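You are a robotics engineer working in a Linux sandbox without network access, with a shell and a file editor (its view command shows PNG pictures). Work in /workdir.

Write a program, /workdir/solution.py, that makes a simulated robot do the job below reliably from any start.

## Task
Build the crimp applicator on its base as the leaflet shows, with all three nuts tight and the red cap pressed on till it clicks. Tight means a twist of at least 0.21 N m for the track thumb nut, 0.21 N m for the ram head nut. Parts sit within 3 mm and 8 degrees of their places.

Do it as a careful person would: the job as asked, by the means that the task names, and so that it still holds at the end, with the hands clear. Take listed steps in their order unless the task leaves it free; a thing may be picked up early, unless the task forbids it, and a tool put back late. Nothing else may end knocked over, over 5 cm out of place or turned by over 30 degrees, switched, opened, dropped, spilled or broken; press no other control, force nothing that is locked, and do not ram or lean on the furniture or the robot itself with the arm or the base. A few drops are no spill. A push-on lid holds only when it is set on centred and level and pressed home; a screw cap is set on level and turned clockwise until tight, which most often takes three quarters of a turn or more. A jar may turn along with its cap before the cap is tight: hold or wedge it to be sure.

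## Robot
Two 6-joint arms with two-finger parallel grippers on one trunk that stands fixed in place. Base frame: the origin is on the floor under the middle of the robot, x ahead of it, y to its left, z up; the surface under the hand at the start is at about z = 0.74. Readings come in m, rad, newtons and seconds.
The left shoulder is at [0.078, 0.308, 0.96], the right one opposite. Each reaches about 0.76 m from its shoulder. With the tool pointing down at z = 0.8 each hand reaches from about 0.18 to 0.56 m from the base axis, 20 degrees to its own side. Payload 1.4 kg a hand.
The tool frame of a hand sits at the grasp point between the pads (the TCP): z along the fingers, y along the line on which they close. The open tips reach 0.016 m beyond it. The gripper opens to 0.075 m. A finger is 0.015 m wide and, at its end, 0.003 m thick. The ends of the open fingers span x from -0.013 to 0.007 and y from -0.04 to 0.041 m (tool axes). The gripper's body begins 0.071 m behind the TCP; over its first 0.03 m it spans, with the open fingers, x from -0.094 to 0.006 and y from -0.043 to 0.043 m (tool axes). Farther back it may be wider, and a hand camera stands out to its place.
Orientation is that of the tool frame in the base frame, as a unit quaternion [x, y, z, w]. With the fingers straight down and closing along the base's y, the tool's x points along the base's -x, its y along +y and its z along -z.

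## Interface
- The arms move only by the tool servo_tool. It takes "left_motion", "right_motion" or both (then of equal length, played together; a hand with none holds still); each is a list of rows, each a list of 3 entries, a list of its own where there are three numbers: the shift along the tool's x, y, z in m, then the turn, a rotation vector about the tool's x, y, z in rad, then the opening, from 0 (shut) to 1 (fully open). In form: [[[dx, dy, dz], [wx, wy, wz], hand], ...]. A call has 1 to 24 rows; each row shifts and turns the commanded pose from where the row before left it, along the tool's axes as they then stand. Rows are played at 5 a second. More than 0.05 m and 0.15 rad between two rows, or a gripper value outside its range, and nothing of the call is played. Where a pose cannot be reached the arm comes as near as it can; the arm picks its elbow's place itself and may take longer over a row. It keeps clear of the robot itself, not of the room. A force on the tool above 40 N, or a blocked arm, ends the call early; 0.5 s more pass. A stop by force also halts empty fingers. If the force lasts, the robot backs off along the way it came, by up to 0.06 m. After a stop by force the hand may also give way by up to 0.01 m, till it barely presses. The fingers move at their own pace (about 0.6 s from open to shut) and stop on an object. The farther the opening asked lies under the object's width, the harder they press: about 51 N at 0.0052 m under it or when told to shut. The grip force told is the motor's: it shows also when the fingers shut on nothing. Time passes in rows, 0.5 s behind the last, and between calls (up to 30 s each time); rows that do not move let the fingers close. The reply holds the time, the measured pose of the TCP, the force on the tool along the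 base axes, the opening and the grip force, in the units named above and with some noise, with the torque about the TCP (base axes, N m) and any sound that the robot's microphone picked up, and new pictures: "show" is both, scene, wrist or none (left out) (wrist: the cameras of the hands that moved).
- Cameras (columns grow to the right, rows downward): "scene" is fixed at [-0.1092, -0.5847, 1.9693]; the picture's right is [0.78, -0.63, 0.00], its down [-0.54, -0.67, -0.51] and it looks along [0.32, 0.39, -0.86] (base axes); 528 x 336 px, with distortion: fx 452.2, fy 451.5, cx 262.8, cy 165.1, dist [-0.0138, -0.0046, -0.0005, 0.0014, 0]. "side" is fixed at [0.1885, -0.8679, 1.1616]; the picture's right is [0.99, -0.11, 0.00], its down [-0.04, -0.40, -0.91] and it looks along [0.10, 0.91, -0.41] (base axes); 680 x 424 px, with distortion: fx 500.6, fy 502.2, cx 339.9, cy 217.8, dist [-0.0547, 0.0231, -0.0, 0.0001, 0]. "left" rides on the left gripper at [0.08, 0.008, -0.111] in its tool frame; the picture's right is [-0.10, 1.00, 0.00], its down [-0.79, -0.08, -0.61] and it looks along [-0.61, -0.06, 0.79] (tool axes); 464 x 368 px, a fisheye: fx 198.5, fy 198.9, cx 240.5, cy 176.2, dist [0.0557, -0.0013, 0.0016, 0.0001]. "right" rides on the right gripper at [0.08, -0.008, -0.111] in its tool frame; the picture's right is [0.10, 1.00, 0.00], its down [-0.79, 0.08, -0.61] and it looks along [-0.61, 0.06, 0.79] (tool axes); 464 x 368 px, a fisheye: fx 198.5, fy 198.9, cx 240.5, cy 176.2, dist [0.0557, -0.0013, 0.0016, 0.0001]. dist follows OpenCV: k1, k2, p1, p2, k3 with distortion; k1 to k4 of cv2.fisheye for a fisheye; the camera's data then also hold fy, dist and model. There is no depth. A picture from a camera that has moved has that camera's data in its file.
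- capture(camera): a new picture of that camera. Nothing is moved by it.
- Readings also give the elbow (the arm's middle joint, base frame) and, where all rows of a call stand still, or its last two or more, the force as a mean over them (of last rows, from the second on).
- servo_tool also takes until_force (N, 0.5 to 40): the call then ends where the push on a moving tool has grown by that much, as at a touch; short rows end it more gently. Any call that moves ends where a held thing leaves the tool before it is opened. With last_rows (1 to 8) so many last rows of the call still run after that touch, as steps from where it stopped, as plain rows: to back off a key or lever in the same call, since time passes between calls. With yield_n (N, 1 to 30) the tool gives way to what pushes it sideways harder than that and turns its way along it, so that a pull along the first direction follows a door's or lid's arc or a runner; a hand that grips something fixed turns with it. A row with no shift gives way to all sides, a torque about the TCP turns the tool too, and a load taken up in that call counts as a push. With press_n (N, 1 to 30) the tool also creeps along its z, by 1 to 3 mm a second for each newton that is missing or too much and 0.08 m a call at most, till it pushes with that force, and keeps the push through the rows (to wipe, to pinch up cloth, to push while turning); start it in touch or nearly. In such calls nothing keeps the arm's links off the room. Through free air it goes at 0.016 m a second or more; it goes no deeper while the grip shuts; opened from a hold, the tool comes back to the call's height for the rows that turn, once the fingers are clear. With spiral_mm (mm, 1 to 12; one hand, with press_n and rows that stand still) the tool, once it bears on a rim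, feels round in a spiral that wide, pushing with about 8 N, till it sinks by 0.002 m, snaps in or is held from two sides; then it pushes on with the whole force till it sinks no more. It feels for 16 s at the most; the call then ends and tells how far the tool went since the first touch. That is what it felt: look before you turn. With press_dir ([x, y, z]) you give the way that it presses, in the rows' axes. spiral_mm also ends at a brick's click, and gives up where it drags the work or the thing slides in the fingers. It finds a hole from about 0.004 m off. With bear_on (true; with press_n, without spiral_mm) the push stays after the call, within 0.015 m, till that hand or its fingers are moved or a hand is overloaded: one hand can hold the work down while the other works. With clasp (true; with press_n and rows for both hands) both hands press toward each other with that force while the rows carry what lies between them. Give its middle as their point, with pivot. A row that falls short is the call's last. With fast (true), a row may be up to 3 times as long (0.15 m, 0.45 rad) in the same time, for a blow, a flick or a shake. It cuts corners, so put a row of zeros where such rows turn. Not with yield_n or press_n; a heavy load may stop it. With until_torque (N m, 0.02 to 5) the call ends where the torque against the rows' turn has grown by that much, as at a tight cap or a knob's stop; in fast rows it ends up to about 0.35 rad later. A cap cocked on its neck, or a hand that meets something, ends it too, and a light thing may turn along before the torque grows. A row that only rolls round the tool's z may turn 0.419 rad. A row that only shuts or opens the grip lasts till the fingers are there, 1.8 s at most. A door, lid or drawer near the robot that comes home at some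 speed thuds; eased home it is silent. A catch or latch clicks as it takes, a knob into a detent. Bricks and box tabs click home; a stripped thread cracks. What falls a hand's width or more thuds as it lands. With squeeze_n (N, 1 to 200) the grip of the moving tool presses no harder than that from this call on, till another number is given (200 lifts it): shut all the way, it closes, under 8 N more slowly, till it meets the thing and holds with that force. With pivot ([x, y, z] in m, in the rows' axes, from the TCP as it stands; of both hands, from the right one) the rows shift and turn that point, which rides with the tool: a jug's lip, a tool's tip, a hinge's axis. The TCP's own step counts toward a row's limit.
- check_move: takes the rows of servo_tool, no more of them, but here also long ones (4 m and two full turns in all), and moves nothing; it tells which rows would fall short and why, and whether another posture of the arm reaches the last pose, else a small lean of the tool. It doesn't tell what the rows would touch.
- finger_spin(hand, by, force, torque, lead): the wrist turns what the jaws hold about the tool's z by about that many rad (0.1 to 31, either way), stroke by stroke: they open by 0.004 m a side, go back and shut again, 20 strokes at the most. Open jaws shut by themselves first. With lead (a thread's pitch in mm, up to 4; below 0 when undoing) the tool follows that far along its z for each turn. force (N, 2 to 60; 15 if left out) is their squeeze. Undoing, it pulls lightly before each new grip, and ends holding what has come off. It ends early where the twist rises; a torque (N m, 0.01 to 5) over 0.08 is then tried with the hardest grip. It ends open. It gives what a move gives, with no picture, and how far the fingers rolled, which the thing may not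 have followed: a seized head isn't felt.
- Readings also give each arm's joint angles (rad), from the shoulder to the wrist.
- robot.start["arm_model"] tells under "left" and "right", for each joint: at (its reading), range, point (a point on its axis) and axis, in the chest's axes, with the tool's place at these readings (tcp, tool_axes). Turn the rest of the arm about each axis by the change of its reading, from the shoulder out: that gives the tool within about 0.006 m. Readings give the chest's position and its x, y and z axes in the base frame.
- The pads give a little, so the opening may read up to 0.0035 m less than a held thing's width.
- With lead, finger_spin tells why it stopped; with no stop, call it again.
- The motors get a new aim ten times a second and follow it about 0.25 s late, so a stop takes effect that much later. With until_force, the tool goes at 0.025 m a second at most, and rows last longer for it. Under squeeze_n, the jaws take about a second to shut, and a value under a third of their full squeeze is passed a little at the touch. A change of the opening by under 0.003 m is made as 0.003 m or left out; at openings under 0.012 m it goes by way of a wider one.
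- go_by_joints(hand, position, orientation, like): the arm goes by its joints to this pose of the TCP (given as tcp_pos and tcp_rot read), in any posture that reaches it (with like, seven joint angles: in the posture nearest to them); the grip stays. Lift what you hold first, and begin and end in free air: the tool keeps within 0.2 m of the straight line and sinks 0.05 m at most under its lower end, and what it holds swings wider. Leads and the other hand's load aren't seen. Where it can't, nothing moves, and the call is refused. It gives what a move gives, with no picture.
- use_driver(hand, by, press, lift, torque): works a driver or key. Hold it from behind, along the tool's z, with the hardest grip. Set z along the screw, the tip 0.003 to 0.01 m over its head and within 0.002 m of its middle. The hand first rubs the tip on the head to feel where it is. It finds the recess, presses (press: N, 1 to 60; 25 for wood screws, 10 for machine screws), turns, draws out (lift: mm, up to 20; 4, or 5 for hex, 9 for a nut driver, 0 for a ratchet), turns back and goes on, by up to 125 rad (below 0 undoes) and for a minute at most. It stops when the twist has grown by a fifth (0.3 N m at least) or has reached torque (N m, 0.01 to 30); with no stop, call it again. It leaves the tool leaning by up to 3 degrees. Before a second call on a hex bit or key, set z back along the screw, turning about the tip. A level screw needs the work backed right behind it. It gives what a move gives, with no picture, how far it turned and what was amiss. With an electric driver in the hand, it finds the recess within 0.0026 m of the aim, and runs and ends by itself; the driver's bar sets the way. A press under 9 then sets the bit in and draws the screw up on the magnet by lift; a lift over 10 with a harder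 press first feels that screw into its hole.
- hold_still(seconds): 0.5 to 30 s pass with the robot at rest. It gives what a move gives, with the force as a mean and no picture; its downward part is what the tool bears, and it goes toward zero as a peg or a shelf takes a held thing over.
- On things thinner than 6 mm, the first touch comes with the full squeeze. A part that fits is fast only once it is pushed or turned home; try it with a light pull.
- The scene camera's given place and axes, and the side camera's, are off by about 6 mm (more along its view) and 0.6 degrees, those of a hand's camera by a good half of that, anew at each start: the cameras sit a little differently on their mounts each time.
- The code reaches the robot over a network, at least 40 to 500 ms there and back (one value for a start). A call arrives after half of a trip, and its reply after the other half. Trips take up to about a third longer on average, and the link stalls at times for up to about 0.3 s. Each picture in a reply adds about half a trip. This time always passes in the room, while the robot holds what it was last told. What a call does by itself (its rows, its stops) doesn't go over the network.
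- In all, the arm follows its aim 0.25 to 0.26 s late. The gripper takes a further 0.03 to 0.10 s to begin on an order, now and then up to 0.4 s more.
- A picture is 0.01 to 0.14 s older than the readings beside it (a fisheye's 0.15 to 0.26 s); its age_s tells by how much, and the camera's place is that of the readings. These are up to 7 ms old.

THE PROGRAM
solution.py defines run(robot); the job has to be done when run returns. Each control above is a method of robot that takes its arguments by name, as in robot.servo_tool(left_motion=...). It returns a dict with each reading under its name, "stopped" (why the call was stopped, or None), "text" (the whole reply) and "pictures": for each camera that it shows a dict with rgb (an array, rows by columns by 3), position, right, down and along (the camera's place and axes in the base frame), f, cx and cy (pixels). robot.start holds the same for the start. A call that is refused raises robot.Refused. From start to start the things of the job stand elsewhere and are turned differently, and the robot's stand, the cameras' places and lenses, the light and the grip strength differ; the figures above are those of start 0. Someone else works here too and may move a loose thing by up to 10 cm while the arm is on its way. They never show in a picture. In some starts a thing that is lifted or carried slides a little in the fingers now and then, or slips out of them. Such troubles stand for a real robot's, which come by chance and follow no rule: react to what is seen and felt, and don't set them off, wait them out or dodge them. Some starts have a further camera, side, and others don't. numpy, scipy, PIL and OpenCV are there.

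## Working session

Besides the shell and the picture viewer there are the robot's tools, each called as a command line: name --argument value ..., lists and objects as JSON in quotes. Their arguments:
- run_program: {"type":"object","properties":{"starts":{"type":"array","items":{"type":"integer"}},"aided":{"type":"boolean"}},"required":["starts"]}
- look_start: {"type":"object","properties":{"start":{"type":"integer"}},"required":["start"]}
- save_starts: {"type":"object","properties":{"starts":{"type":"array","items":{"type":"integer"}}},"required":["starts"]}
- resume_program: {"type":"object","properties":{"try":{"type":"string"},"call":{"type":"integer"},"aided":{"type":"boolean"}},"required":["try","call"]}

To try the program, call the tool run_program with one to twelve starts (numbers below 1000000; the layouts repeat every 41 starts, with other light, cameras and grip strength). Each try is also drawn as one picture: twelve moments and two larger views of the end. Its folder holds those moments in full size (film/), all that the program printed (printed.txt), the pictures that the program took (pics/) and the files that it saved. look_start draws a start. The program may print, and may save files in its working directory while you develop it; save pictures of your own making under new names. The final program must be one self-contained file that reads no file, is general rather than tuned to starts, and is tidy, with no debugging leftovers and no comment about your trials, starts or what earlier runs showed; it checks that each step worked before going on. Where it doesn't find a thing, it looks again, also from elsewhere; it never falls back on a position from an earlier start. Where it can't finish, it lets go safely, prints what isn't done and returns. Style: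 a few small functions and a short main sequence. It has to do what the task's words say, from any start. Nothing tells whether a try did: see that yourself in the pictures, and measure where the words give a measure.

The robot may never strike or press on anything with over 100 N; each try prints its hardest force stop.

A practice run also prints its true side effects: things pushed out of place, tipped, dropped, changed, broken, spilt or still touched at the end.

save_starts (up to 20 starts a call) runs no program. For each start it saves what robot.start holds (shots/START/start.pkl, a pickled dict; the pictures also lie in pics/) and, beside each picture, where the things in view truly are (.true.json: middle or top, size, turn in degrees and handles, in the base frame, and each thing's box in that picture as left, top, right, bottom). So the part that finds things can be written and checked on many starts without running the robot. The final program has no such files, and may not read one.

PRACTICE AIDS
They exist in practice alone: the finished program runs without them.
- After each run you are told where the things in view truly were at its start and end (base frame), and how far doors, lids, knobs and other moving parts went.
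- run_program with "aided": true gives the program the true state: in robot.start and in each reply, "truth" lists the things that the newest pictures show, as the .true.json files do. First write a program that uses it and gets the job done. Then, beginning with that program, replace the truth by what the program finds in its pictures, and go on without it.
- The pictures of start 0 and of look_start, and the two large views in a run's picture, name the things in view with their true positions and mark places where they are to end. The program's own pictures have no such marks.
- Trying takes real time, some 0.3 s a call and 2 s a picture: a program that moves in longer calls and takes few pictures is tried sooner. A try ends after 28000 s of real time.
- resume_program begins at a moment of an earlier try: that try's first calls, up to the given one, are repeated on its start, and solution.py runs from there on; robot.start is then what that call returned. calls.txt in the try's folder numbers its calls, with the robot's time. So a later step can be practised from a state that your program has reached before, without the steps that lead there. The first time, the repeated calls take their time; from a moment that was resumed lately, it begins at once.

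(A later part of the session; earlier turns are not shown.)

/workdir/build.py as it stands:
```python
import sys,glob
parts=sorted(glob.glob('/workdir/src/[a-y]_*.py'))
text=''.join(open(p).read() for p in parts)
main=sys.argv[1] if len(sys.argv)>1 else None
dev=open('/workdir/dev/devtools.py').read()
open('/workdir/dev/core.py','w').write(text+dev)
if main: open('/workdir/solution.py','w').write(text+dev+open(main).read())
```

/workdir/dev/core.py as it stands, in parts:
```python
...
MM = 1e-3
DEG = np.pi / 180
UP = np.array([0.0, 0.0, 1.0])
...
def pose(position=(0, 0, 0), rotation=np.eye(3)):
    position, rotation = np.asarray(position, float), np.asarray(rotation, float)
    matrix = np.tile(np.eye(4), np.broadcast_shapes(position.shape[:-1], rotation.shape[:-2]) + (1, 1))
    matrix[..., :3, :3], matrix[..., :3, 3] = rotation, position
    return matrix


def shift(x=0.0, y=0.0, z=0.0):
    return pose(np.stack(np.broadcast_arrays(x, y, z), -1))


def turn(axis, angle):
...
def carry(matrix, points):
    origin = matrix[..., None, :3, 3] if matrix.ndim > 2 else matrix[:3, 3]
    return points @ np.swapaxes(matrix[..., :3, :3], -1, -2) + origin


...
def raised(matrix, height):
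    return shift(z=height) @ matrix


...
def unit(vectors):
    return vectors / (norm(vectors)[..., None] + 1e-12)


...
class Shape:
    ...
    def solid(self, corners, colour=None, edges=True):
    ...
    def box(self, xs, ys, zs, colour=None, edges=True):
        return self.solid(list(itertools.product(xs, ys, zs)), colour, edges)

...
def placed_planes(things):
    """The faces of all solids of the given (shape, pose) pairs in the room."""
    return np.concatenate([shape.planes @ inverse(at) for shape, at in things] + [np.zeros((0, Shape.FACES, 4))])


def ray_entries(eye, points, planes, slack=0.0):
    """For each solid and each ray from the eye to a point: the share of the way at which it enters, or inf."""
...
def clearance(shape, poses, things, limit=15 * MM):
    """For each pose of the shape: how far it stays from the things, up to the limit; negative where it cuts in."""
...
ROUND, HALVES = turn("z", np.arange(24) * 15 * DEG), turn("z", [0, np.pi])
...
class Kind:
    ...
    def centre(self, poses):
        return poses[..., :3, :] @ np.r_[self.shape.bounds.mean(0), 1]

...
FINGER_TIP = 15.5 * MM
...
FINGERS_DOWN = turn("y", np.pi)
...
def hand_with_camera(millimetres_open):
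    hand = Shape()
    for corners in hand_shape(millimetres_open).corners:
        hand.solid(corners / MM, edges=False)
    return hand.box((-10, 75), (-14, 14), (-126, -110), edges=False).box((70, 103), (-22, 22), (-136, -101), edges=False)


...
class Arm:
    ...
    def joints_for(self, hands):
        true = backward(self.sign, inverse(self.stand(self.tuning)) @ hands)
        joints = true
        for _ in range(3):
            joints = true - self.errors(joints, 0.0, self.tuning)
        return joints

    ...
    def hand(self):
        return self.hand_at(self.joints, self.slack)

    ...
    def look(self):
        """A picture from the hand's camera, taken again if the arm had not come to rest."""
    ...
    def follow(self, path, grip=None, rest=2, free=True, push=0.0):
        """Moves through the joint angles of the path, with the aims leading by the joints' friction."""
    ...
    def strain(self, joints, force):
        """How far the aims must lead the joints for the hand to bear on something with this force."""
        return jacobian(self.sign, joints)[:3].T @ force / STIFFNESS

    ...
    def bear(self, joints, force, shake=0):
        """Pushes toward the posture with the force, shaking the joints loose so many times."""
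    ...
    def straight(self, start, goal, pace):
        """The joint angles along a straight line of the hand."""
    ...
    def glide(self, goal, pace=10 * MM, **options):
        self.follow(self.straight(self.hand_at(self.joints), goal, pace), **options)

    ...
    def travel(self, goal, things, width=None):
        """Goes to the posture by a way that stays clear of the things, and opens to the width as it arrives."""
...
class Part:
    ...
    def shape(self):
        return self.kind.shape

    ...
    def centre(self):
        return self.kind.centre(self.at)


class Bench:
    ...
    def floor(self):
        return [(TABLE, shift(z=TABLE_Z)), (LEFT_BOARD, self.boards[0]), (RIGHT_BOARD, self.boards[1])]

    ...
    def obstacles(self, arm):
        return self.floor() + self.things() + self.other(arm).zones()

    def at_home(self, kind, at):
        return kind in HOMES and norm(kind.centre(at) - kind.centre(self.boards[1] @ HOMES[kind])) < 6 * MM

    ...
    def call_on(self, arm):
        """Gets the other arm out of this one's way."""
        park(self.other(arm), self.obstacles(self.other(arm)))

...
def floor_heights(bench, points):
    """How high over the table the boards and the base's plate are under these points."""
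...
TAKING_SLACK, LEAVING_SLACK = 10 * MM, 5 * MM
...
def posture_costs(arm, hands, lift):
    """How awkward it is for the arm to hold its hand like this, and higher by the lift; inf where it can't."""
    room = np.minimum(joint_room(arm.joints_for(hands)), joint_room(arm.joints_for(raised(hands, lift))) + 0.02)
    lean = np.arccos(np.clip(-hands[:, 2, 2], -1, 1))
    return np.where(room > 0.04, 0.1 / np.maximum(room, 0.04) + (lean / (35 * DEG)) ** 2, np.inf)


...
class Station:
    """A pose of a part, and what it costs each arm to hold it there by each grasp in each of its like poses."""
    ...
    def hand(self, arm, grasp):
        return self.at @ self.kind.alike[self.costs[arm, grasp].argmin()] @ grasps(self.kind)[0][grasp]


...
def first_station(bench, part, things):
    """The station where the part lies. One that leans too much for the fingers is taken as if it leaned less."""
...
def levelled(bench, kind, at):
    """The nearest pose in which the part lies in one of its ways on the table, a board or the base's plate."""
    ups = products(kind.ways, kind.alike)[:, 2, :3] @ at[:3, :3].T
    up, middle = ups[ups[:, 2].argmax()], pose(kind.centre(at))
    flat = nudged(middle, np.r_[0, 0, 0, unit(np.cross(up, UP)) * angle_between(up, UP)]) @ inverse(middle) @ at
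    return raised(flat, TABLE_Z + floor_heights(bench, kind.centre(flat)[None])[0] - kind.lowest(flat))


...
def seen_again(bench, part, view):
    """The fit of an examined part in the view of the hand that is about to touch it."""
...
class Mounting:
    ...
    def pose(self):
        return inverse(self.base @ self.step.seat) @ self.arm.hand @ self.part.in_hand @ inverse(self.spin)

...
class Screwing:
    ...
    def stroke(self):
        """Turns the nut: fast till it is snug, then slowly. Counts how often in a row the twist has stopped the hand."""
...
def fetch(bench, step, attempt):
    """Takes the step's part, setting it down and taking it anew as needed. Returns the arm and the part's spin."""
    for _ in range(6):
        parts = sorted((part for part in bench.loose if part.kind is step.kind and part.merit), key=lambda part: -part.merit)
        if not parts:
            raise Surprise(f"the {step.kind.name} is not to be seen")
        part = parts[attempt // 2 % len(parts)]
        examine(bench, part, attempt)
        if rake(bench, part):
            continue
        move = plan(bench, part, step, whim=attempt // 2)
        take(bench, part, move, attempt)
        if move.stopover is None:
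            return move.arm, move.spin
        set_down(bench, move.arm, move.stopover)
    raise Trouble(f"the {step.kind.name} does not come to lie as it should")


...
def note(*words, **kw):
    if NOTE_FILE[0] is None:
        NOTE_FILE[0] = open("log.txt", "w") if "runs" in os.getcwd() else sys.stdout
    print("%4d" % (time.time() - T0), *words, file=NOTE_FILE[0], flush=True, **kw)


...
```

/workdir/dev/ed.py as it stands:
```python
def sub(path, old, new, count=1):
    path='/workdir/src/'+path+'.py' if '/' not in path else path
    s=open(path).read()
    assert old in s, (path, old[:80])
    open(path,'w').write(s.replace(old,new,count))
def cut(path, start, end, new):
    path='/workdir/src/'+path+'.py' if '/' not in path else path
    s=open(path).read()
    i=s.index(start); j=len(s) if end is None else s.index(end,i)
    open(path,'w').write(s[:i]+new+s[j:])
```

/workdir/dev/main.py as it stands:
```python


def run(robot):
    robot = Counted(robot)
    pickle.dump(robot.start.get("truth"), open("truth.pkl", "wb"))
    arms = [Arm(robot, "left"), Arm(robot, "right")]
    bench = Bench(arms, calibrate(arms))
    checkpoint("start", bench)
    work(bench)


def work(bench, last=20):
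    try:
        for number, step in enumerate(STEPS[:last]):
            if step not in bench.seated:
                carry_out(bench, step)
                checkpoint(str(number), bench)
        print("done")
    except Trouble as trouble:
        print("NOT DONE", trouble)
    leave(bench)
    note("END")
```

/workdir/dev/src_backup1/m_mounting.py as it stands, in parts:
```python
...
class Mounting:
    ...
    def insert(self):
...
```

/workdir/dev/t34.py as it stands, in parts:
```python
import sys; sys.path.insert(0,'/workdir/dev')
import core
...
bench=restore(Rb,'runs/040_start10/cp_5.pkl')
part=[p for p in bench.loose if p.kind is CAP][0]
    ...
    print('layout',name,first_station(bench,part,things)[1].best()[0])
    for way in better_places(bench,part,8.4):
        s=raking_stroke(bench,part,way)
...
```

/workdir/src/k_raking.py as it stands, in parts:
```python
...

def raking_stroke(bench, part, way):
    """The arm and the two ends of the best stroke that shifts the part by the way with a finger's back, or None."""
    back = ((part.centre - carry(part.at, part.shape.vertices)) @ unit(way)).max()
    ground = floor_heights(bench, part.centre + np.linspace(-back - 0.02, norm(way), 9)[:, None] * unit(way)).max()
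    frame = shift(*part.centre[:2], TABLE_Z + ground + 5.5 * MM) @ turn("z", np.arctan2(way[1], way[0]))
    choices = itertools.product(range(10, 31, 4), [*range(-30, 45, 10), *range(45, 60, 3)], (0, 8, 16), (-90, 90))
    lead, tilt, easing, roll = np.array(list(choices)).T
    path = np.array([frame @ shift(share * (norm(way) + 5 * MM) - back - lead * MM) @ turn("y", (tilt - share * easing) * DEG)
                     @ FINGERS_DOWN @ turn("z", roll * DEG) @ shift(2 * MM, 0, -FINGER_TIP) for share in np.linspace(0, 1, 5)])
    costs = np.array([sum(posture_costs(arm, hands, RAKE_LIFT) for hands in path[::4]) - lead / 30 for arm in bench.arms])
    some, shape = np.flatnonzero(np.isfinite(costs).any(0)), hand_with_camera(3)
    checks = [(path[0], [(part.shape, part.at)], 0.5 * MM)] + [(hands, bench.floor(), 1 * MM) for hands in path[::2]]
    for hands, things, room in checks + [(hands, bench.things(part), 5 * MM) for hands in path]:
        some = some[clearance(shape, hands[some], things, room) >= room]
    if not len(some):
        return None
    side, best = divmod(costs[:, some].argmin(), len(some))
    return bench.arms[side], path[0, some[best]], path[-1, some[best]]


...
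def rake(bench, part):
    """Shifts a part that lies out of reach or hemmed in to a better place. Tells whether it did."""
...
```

resume_program --try "040_start10" --call 345 --aided true

```text
start 10: the program crashed; ended at 749 s after 3 calls; force stops 0; side effects: none; picture: runs/042_start10/film.png
truly, at the start (base frame, m): applicator base middle [0.585, 0.07, 0.778], turned -90.0 degrees; track spacer middle [0.435, 0.31, 0.756], turned -90.0 degrees; drag washer middle [0.495, 0.31, 0.752], turned -90.0 degrees; track spacer middle [0.377, 0.442, 0.75], turned 96.0 degrees; drag washer middle [0.496, 0.216, 0.75], turned 10.0 degrees; feed track middle [0.421, 0.385, 0.753], turned -173.0 degrees; strip guide middle [0.51, 0.405, 0.752], turned -90.0 degrees; pivot bush middle [0.627, 0.31, 0.754], turned -90.0 degrees; feed lever middle [0.57, 0.406, 0.753], turned -90.0 degrees; applicator ram middle [0.586, -0.125, 0.8], turned -90.0 degrees; wire anvil middle [0.483, -0.135, 0.761], turned 150.0 degrees; wire crimper middle [0.627, -0.215, 0.779], turned -90.0 degrees; insulation anvil middle [0.381, -0.308, 0.753], turned -157.0 degrees; insulation crimper middle [0.627, -0.285, 0.779], turned -90.0 degrees; wire dial middle [0.412, -0.102, 0.753], turned 12.0 degrees; insulation dial middle [0.413, -0.191, 0.753], turned 101.0 degrees
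truly, at the end (base frame, m): applicator base middle [0.585, 0.07, 0.778], turned -90.0 degrees; track spacer middle [0.57, 0.15, 0.766], turned 90.0 degrees; drag washer middle [0.495, 0.31, 0.752], turned -90.0 degrees; track spacer middle [0.57, 0.09, 0.766], turned 108.0 degrees; drag washer middle [0.496, 0.216, 0.75], turned 10.0 degrees; feed track middle [0.421, 0.385, 0.753], turned -173.0 degrees; strip guide middle [0.51, 0.405, 0.752], turned -90.0 degrees; pivot bush middle [0.621, 0.14, 0.764], turned -110.0 degrees; feed lever middle [0.621, 0.113, 0.775], turned -91.0 degrees; applicator ram middle [0.586, -0.125, 0.8], turned -90.0 degrees; wire anvil middle [0.582, 0.02, 0.773], turned 91.0 degrees; wire crimper middle [0.627, -0.215, 0.779], turned -90.0 degrees; insulation anvil middle [0.561, 0.02, 0.773], turned -90.0 degrees; insulation crimper middle [0.627, -0.285, 0.779], turned -90.0 degrees; wire dial middle [0.412, -0.102, 0.753], turned 12.0 degrees; insulation dial middle [0.413, -0.191, 0.753], turned 101.0 degrees
Traceback (most recent call last):
  File "solution.py", line 2686, in run
    arm.travel(arm.joints_for(raised(hand, 0.02)), bench.obstacles(arm))
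    ~~~~~~~~~~^^^^^^^^^^^^^^^^^^^^^^^^^^^^^^^^^^^^^^^^^^^^^^^^^^^^^^^^^^
  File "solution.py", line 1028, in travel
    self.follow(path, grips, rest=0)
    ~~~~~~~~~~~^^^^^^^^^^^^^^^^^^^^^
  File "solution.py", line 930, in follow
    raise Surprise(f"the {self.side} arm was stopped")
<run_path>.Surprise: the left arm was stopped
```

```bash
cd /workdir && cat runs/042_start10/log.txt | cut -c1-220
```

```text
   4 stopped: stopped in row 12 (left hand): the held thing left the tool; the commanded pose is now the measured one []
```

```bash
cd /workdir && sed -i '0,/    bench.call_on(arm)/s//    bench.call_on(arm)\n    park(arm, bench.obstacles(arm))/' dev/m_exp.py && python build.py dev/m_exp.py
```

```text
(no output)
```

resume_program --try "040_start10" --call 345 --aided true

```text
start 10: the program ran to its end; ended at 900 s after 86 calls; force stops 0; side effects: none; picture: runs/043_start10/film.png
truly, at the start (base frame, m): applicator base middle [0.585, 0.07, 0.778], turned -90.0 degrees; track spacer middle [0.435, 0.31, 0.756], turned -90.0 degrees; drag washer middle [0.495, 0.31, 0.752], turned -90.0 degrees; track spacer middle [0.377, 0.442, 0.75], turned 96.0 degrees; drag washer middle [0.496, 0.216, 0.75], turned 10.0 degrees; feed track middle [0.421, 0.385, 0.753], turned -173.0 degrees; strip guide middle [0.51, 0.405, 0.752], turned -90.0 degrees; pivot bush middle [0.627, 0.31, 0.754], turned -90.0 degrees; feed lever middle [0.57, 0.406, 0.753], turned -90.0 degrees; applicator ram middle [0.586, -0.125, 0.8], turned -90.0 degrees; wire anvil middle [0.483, -0.135, 0.761], turned 150.0 degrees; wire crimper middle [0.627, -0.215, 0.779], turned -90.0 degrees; insulation anvil middle [0.381, -0.308, 0.753], turned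 -157.0 degrees; insulation crimper middle [0.627, -0.285, 0.779], turned -90.0 degrees; wire dial middle [0.412, -0.102, 0.753], turned 12.0 degrees; insulation dial middle [0.413, -0.191, 0.753], turned 101.0 degrees
truly, at the end (base frame, m): applicator base middle [0.585, 0.07, 0.778], turned -90.0 degrees; track spacer middle [0.569, 0.15, 0.766], turned 90.0 degrees; drag washer middle [0.495, 0.31, 0.752], turned -90.0 degrees; track spacer middle [0.57, 0.09, 0.766], turned 108.0 degrees; drag washer middle [0.496, 0.216, 0.75], turned 10.0 degrees; feed track middle [0.421, 0.385, 0.753], turned -173.0 degrees; strip guide middle [0.51, 0.405, 0.752], turned -90.0 degrees; pivot bush middle [0.621, 0.14, 0.764], turned -110.0 degrees; feed lever middle [0.621, 0.113, 0.775], turned -91.0 degrees; applicator ram middle [0.586, -0.125, 0.8], turned -90.0 degrees; wire anvil middle [0.582, 0.02, 0.773], turned 91.0 degrees; wire crimper middle [0.627, -0.215, 0.779], turned -90.0 degrees; insulation anvil middle [0.56, 0.02, 0.773], turned -90.0 degrees; insulation crimper middle [0.627, -0.285, 0.779], turned -90.0 degrees; wire dial middle [0.412, -0.102, 0.753], turned 12.0 degrees; insulation dial middle [0.413, -0.191, 0.753], turned 101.0 degrees
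```

```bash
cd /workdir && cat runs/043_start10/log.txt | cut -c1-220
```

```text
   6 touch 30 0 ['1.6/3.3', '1.1/2.9', '0.9/5.6', '0.7/8.4'] tip 3.5
  12 touch 50 0 ['1.6/0.3', '0.1/3.1', '-1.1/6.0', '-2.9/5.5', '-4.9/6.6', '-6.7/8.7'] tip 4.8
  16 touch 56 0 ['-1.1/0.6', '-3.8/1.9', '-6.5/1.2', '-9.4/1.4', '-11.5/7.2', '-11.8/8.5'] tip 7.6
  21 touch 65 0 ['-0.5/0.6', '-2.8/1.0', '-5.1/-0.1', '-8.4/0.9', '-8.9/7.4', '-9.3/11.0'] tip 33.7
  26 touch 56 25 ['-0.1/1.3', '-2.2/-0.1', '-5.6/0.4', '-8.7/0.5', '-12.0/0.2', '-12.7/1.6', '-14.3/2.3', '-16.6/4.7'] tip 6.5
  32 touch 56 -25 ['-1.6/0.7', '-3.7/0.0', '-7.4/0.7', '-10.4/1.8', '-12.9/0.6', '-13.5/1.4', '-15.3/6.1', '-15.6/8.7'] tip 6.4
  45   choices 10 [(1.77, 0.72, 0.83, 'L', 0), (1.65, 0.73, 0.83, 'L', 0), (1.58, 0.71, 0.83, 'f', 0), (1.47, 0.72, 0.83, 'f', 0)]
  45   examined red cap 0.72 like 0.83 112 moved 1.4 True 
  45 cap [739.07 121.73 746.25] [585.15  58.88 740.  ]
  45 38 -90 -1.0 0.004773361086845396
  45 38 90 -1.0 0.015
  45 40 -90 -1.0 0.002061341047286988
  45 40 90 -1.0 0.015
  45 42 -90 0.013015823203304355 -0.0007193348407745354
  45 42 90 -1.0 0.015
  45 44 -90 0.20958575062434087 -0.0029941312655806535
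  45 44 90 -1.0 0.015
  45 46 -90 0.3057415106937791 -0.003810760498046878
  45 46 90 -1.0 0.015
  45 48 -90 0.3076461951745395 -0.003810760498046878
  45 48 90 -1.0 0.015
  45 50 -90 0.30978055897572276 -0.003810760498046878
  45 50 90 0.08045092504791457 0.01277783842086792
  50   hover 0.72 like 0.86 55 [-1.06  1.18 -0.06  0.02 -0.03 -0.  ]
  50 reach [ 1.   -1.03  6.07  0.16  0.1   0.  ] [-1.8 -0.1  1.8]
  51 reach [ 2.17 -1.56  5.36 -0.24 -1.01 -0.23] [ 1.7  0.1 -1. ]
  52 bear [ 0.65 -1.13  3.   -0.15 -1.01 -0.28] [-0.6  0.2  4.2]
  54 drag [-6.51  2.86  3.85  1.2   1.26 -0.19] [ 2.8 -0.7  1.3]
  56 drag [-14.96   7.54   3.94   2.66   4.07  -0.06] [ 1.8 -1.9  1.5]
  58 drag [-27.03  13.     3.08   4.16   7.54  -0.29] [ 0.6 -0.6  2.5]
  60 drag [-36.09  18.01   4.26   5.73  10.71  -0.08] [ 0.4 -0.4  1.5]
  68   choices 10 [(1.88, 0.75, 0.85, 'L', 0), (1.7, 0.76, 0.85, 'f', 0), (1.7, 0.76, 0.85, 'L', 0), (1.51, 0.76, 0.85, 'f', 0)]
  68   examined red cap 0.75 like 0.85 112 moved 0.6 True 
  68 cap [694.63 143.89 746.26]
```

```bash
cd /workdir && rm src/k_raking.py && cat > src/k_dragging.py <<'EOF'


# ---------------------------------------------------------------- dragging a part to where a hand can take it

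AWKWARD, DRAG_LIFT, DRAG_WIDTH, DRAG_FORCE = 10.0, 20 * MM, 3 * MM, 3.0


def better_places(bench, part):
    """The level shifts of the part that leave it where it is easy enough to take, the best first."""
    kind, things, found = part.kind, bench.things(part), []
    for way in np.vstack([length * ROUND[::2, :3, 0] for length in (0.03, 0.055)]):
        at, passed = levelled(bench, kind, pose(way) @ part.at), pose(np.linspace(0.3, 1, 4)[:, None] * way) @ part.at
        even = np.ptp(floor_heights(bench, carry(at, kind.shape.vertices))) == 0 and kind.centre(at)[2] < part.centre[2] + 2 * MM
        if even and kind.centre(at)[0] > bench.first_base[0, 3] - 0.2 and clearance(kind.shape, passed, things).min() > 2 * MM:
            found.append((Station(bench, kind, at, things, TAKING_SLACK, 30 * MM).best()[0], way))
    return [way for cost, way in sorted(found, key=lambda each: each[0]) if cost < 0.7 * AWKWARD]


def dragging_stroke(bench, part, way):
    """The arm and the two ends of the best stroke that shifts the part by the way with the fingertips on it, or None."""
    below = part.centre - 5 * MM * unit(way)
    share = ray_entries(below + 0.1 * UP, below[None] - 0.1 * UP, placed_planes([(part.shape, part.at)])).min()
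    top = below + (0.1 - 0.2 * min(share, 0.5) + 1.5 * MM) * UP
    yaw, tilt, easing, roll = DEG * np.array(list(itertools.product(range(0, 360, 15), range(0, 57, 4), (0, 14), (-90, 0, 90)))).T
    path = np.array([pose(top + share * way) @ turn("z", yaw) @ turn("y", tilt - share * easing) @ FINGERS_DOWN
                     @ turn("z", roll) @ shift(-1.3 * MM, 0, -FINGER_TIP) for share in np.linspace(0, 1, 4)])
    costs = np.array([posture_costs(arm, path[0], DRAG_LIFT) + posture_costs(arm, path[-1], DRAG_LIFT) for arm in bench.arms])
    some, things = np.flatnonzero(np.isfinite(costs).any(0)), bench.floor() + bench.things(part)
    for hands in path:
        some = some[clearance(hand_with_camera(round(DRAG_WIDTH / MM)), hands[some], things, 5 * MM) >= 5 * MM]
    if not len(some):
        return None
    side, best = divmod(costs[:, some].argmin(), len(some))
    return bench.arms[side], path[0, some[best]], path[-1, some[best]]


def drag(bench, part, arm, first, last):
    bench.call_on(arm)
    arm.travel(arm.joints_for(raised(first, DRAG_LIFT)), bench.obstacles(arm), DRAG_WIDTH)
    off = pose(part.kind.centre(seen_again(bench, part, arm.look()).at) - part.centre)
    for _ in range(2):
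        arm.glide(raised(off @ first, 3 * MM), pace=5 * MM)
    path = arm.straight(off @ first, off @ last, 3 * MM)
    arm.bear(path[0], -DRAG_FORCE * UP)
    arm.follow(path, free=False, push=np.array([arm.strain(joints, -DRAG_FORCE * UP) for joints in path]))
    arm.glide(raised(arm.hand, DRAG_LIFT), free=False)


def make_way(bench, part):
    """Drags a part that lies out of reach or hemmed in to a better place. Tells whether it did."""
    if bench.at_home(part.kind, part.at) or first_station(bench, part, bench.things(part))[1].best()[0] < AWKWARD:
        return False
    for way in better_places(bench, part):
        if stroke := dragging_stroke(bench, part, way):
            note("rake", stroke[0].side, way / MM, "tilt", np.arccos([-stroke[1][2, 2], -stroke[2][2, 2]]) / DEG)
            drag(bench, part, *stroke)
            part.at = levelled(bench, part.kind, pose(way) @ part.at)
            return True
    return False
EOF
cat > dev/e9.py <<'EOF'
import sys; sys.path.insert(0,'/workdir/dev')
from ed import *
sub('p_job','if rake(bench, part):','if make_way(bench, part):')
sub('c_hand','''    return hand.box((-10, 75), (-14, 14), (-126, -110), edges=False).box((70, 103), (-22, 22), (-136, -101), edges=False)
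''','''    camera = [(x, y, z) for x, z in ((68, -110), (80, -101), (91, -101), (102, -118), (102, -136), (68, -136)) for y in (-22, 22)]
    return hand.box((-10, 75), (-14, 14), (-126, -110), edges=False).solid(camera, edges=False)
''')
sub('/workdir/dev/t34.py',"better_places(bench,part,8.4)","better_places(bench,part)")
sub('/workdir/dev/t34.py',"raking_stroke","dragging_stroke")
EOF
python dev/e9.py && python build.py dev/main.py && OMP_NUM_THREADS=1 python dev/t34.py; cat dev/t24.py
```

```text
layout 10 inf
   [-27.5   47.63   0.  ] ('left', array([48., 48.]), array([-0.16,  1.4 ,  0.73,  0.19,  0.05, -1.54]), array([-0.09,  1.22,  1.12, -0.01,  0.11, -1.48])) 0.6
   1 plan red cap share 0.0 lean 0 7.2 [('left', 0, 0, -45.0, 0, [0.62, 0.13, 0.78], [0.0, 0.0, 1.0])]
layout 34 inf
   [-47.63  27.5    0.  ] ('left', array([40., 26.]), array([-0.21,  1.38,  0.67,  0.42, -0.16, -1.77]), array([-0.17,  1.31,  0.69,  0.72, -0.09, -1.76])) 0.7
   2 plan red cap share 0.0 lean 0 6.1 [('left', 0, 0, -37.5, 0, [0.62, 0.13, 0.78], [0.0, 0.0, 1.0])]
layout 30 6.419907665252685
   [-47.63  27.5    0.  ] ('left', array([40., 26.]), array([-0.28,  1.34,  0.76,  0.36, -0.03, -1.62]), array([-0.26,  1.26,  0.78,  0.67, -0.01, -1.6 ])) 0.7
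   4 plan red cap share 0.0 lean 0 5.8 [('left', 0, 0, -37.5, 0, [0.62, 0.03, 0.78], [0.0, 0.0, 1.0])]
layout 32 inf
   [-47.63  27.5    0.  ] ('left', array([40., 26.]), array([-0.26,  1.35,  0.74,  0.37, -0.02, -1.6 ]), array([-0.23,  1.28,  0.75,  0.68, -0.  , -1.58])) 0.4
   5 plan red cap share 0.0 lean 0 5.5 [('left', 0, 0, -37.5, 0, [0.57, 0.08, 0.78], [0.0, 0.0, 1.0])]
from t18 import *
import core
from multiprocessing import Pool
cv2.setNumThreads(1)
def one(s):
    f=f'/tmp/surv{s}.pkl'
    b,views,truth=prep(s)
    core.note=lambda *a,**k:None
    b.loose=[Part(st.kind,b.boards[st.kind not in LEFT_KINDS]) for st in STEPS]
    if not os.path.exists(f):
        tall=[p for p in b.loose if p.kind in (GUARD,WIRE_CRIMPER,INSULATION_CRIMPER)]
        for p in tall: p.at=b.boards[1]@HOMES[p.kind]
        locate(b,views,tall,0.02)
        locate(b,views,[p for p in b.loose if p.merit<0.4],0.34)
        for p in b.loose:
            if p.merit:
                vs=sorted(views,key=lambda v: norm(v.eye-p.centre)+(len(v.visible(p.shape,p.at,b.things(p))[0])<0.3*len(p.shape.points)))[:3]
                found,p.level=recognise(b,p,vs); p.at=raised(found.at,max(TABLE_Z-carry(found.at,p.shape.vertices)[:,2].min(),0))
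        pickle.dump([(p.at,p.merit,p.level) for p in b.loose],open(f,'wb'))
    for p,x in zip(b.loose,pickle.load(open(f,'rb'))): p.at,p.merit,p.level=x
    out=[]; L=[]
    core.note=lambda *a,**k:L.append(a)
    t=time.time()
    for i,st in enumerate(STEPS):
        p=max((p for p in b.loose if p.kind is st.kind),key=lambda p:p.merit)
        tl='t%.0f%s'%(np.arccos(np.clip(p.at[2,2],-1,1))/DEG,'' if p.level else 'f')
        try:
            if not p.merit: raise Surprise
            plan(b,p,st); a=L[-1]
            if float(a[3])>9 or a[2]!='share 0.0 lean 0': out.append('%s %s %s c%s %s'%(st.kind.name,tl,a[2].replace('share 0.0','').replace('lean 0',''),a[3],''.join(x[0][0] for x in a[4])))
        except Surprise: out.append(st.kind.name+' UNSEEN')
        except Trouble: out.append('%s %s NONE %s'%(st.kind.name,tl,(carry(inverse(b.base),p.centre)/MM).round()))
        b.loose.remove(p); b.seated.append(st)
    return '%d x=%.2f %.0fs '%(s,b.base[0,3],time.time()-t)+' | '.join(out)
if __name__=='__main__':
    S=list(map(int,sys.argv[1:])) or list(RUNS)
    with Pool(2) as P:
        for r in P.imap(one,S,1): print(r,flush=True)
```

```bash
cd /workdir; ls; ls dev; wc -l src/*.py; cat dev/main.py; cat build.py; ls runs | tail -8
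```

```text
build.py
dev
pics
runs
shots
solution.py
src
start0
up.py
v
__pycache__
ba0.py
cam0.py
common3.py
common4.py
core.py
devtools.py
e1.py
e2.py
e3.py
e4.py
e5.py
e6.py
e7.py
e8.py
e9.py
ed.py
fing.py
kin0.py
lib0.py
ls.py
m_exp.py
main.py
parfit.py
pf1.py
pf2.py
pf3.py
pf4.py
pf5.py
pk.py
pv.py
sh.py
src_backup1
sv.py
t1.py
t10.py
t11.py
t12.py
t13.py
t14.py
t15.py
t16.py
t17.py
t18.py
t19.py
t2.py
t20.py
t21.py
t22.py
t23.py
t24.py
t25.py
t26.py
t3.py
t30.py
t31.py
t32.py
t33.py
t34.py
t35.py
t36.py
t4.py
t5.py
t6.py
t7.py
t8.py
t9.py
trk.py
x1.py
x10.py
x2.py
x3.py
x4.py
x5.py
x6.py
x7.py
x8.py
x9.py
   263 src/a_geometry.py
   217 src/b_models.py
    99 src/c_hand.py
   201 src/d_vision.py
   249 src/e_arm.py
   175 src/f_calibrate.py
    88 src/g_bench.py
   225 src/h_finding.py
   224 src/i_planning.py
   196 src/j_looking.py
    59 src/k_dragging.py
   128 src/l_handling.py
   227 src/m_mounting.py
    97 src/n_screwing.py
    81 src/p_job.py
  2529 total


def run(robot):
    robot = Counted(robot)
    pickle.dump(robot.start.get("truth"), open("truth.pkl", "wb"))
    arms = [Arm(robot, "left"), Arm(robot, "right")]
    bench = Bench(arms, calibrate(arms))
    checkpoint("start", bench)
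    work(bench)


def work(bench, last=20):
    try:
        for number, step in enumerate(STEPS[:last]):
            if step not in bench.seated:
                carry_out(bench, step)
                checkpoint(str(number), bench)
        print("done")
    except Trouble as trouble:
        print("NOT DONE", trouble)
    leave(bench)
    note("END")
import sys,glob
parts=sorted(glob.glob('/workdir/src/[a-y]_*.py'))
text=''.join(open(p).read() for p in parts)
main=sys.argv[1] if len(sys.argv)>1 else None
dev=open('/workdir/dev/devtools.py').read()
open('/workdir/dev/core.py','w').write(text+dev)
if main: open('/workdir/solution.py','w').write(text+dev+open(main).read())
038_start4
039_start10
039_start17
040_start10
040_start17
041_start10
042_start10
043_start10
```

run_program --starts '[58,51]' --aided true

```text
start 58: the program ran to its end; ended at 2097 s after 895 calls; force stops 0; side effects: none; picture: runs/044_start58/film.png
truly, at the start (base frame, m): applicator base middle [0.485, -0.08, 0.778], turned -90.0 degrees; track spacer middle [0.289, 0.21, 0.748], turned -82.0 degrees; drag washer middle [0.409, 0.17, 0.752], turned -75.0 degrees; track spacer middle [0.35, 0.135, 0.756], turned -36.0 degrees; drag washer middle [0.29, 0.103, 0.748], turned -161.0 degrees; feed track middle [0.341, 0.26, 0.753], turned -90.0 degrees; strip guide middle [0.411, 0.26, 0.752], turned -90.0 degrees; pivot bush middle [0.527, 0.164, 0.754], turned -90.0 degrees; feed lever middle [0.491, 0.276, 0.753], turned 35.0 degrees; applicator ram middle [0.443, -0.205, 0.757], turned -111.0 degrees; wire anvil middle [0.419, -0.354, 0.761], turned 154.0 degrees; wire crimper middle [0.527, -0.365, 0.779], turned -90.0 degrees; insulation anvil middle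 [0.363, -0.416, 0.761], turned -72.0 degrees; insulation crimper middle [0.527, -0.435, 0.779], turned -90.0 degrees; wire dial middle [0.321, -0.348, 0.753], turned 136.0 degrees; insulation dial middle [0.439, -0.298, 0.753], turned 161.0 degrees
truly, at the end (base frame, m): applicator base middle [0.485, -0.08, 0.778], turned -90.0 degrees; track spacer middle [0.47, 0.0, 0.766], turned 145.0 degrees; drag washer middle [0.47, 0.0, 0.794], turned -119.0 degrees; track spacer middle [0.47, -0.06, 0.766], turned 139.0 degrees; drag washer middle [0.47, -0.06, 0.794], turned 49.0 degrees; feed track middle [0.47, -0.04, 0.779], turned -90.0 degrees; strip guide middle [0.47, -0.029, 0.786], turned -90.0 degrees; pivot bush middle [0.522, -0.01, 0.764], turned 97.0 degrees; feed lever middle [0.521, -0.037, 0.775], turned -90.0 degrees; applicator ram middle [0.49, -0.13, 0.824], turned -90.0 degrees; wire anvil middle [0.482, -0.13, 0.773], turned 90.0 degrees; wire crimper middle [0.482, -0.13, 0.827], turned 90.0 degrees; insulation anvil middle [0.46, -0.13, 0.773], turned 90.0 degrees; insulation crimper middle [0.46, -0.13, 0.827], turned -90.0 degrees; wire dial middle [0.517, -0.13, 0.847], turned 70.0 degrees; insulation dial middle [0.517, -0.13, 0.857], turned 142.0 degrees
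pivot bush: the base is not where it was
feed lever: the feed lever is not under the hand
ram: the ram is not where it was
ram: the ram is not where it was
ram: the ram is not where it was
done

start 51: the program ran to its end; ended at 2051 s after 859 calls; force stops 0; side effects: none; picture: runs/044_start51/film.png
truly, at the start (base frame, m): applicator base middle [0.585, 0.07, 0.778], turned -90.0 degrees; track spacer middle [0.435, 0.31, 0.756], turned -90.0 degrees; drag washer middle [0.495, 0.31, 0.752], turned -90.0 degrees; track spacer middle [0.377, 0.442, 0.75], turned 96.0 degrees; drag washer middle [0.496, 0.217, 0.75], turned 10.0 degrees; feed track middle [0.421, 0.385, 0.753], turned -173.0 degrees; strip guide middle [0.51, 0.405, 0.752], turned -90.0 degrees; pivot bush middle [0.627, 0.31, 0.754], turned -90.0 degrees; feed lever middle [0.57, 0.406, 0.753], turned -90.0 degrees; applicator ram middle [0.586, -0.125, 0.8], turned -90.0 degrees; wire anvil middle [0.483, -0.135, 0.761], turned 150.0 degrees; wire crimper middle [0.627, -0.215, 0.779], turned -90.0 degrees; insulation anvil middle [0.381, -0.308, 0.753], turned -157.0 degrees; insulation crimper middle [0.627, -0.285, 0.779], turned -90.0 degrees; wire dial middle [0.412, -0.102, 0.753], turned 12.0 degrees; insulation dial middle [0.413, -0.191, 0.753], turned 101.0 degrees
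truly, at the end (base frame, m): applicator base middle [0.585, 0.07, 0.778], turned -90.0 degrees; track spacer middle [0.57, 0.15, 0.766], turned -84.0 degrees; drag washer middle [0.569, 0.15, 0.794], turned 90.0 degrees; track spacer middle [0.57, 0.09, 0.766], turned 93.0 degrees; drag washer middle [0.57, 0.09, 0.794], turned 14.0 degrees; feed track middle [0.569, 0.11, 0.779], turned -90.0 degrees; strip guide middle [0.57, 0.121, 0.786], turned 90.0 degrees; pivot bush middle [0.621, 0.14, 0.764], turned -97.0 degrees; feed lever middle [0.621, 0.113, 0.775], turned -90.0 degrees; applicator ram middle [0.59, 0.02, 0.824], turned -91.0 degrees; wire anvil middle [0.582, 0.021, 0.773], turned 91.0 degrees; wire crimper middle [0.581, 0.021, 0.827], turned -91.0 degrees; insulation anvil middle [0.56, 0.02, 0.773], turned -90.0 degrees; insulation crimper middle [0.559, 0.021, 0.826], turned -91.0 degrees; wire dial middle [0.616, 0.02, 0.847], turned 36.0 degrees; insulation dial middle [0.616, 0.021, 0.857], turned 157.0 degrees
red cap: the red cap is not where it was
done
```

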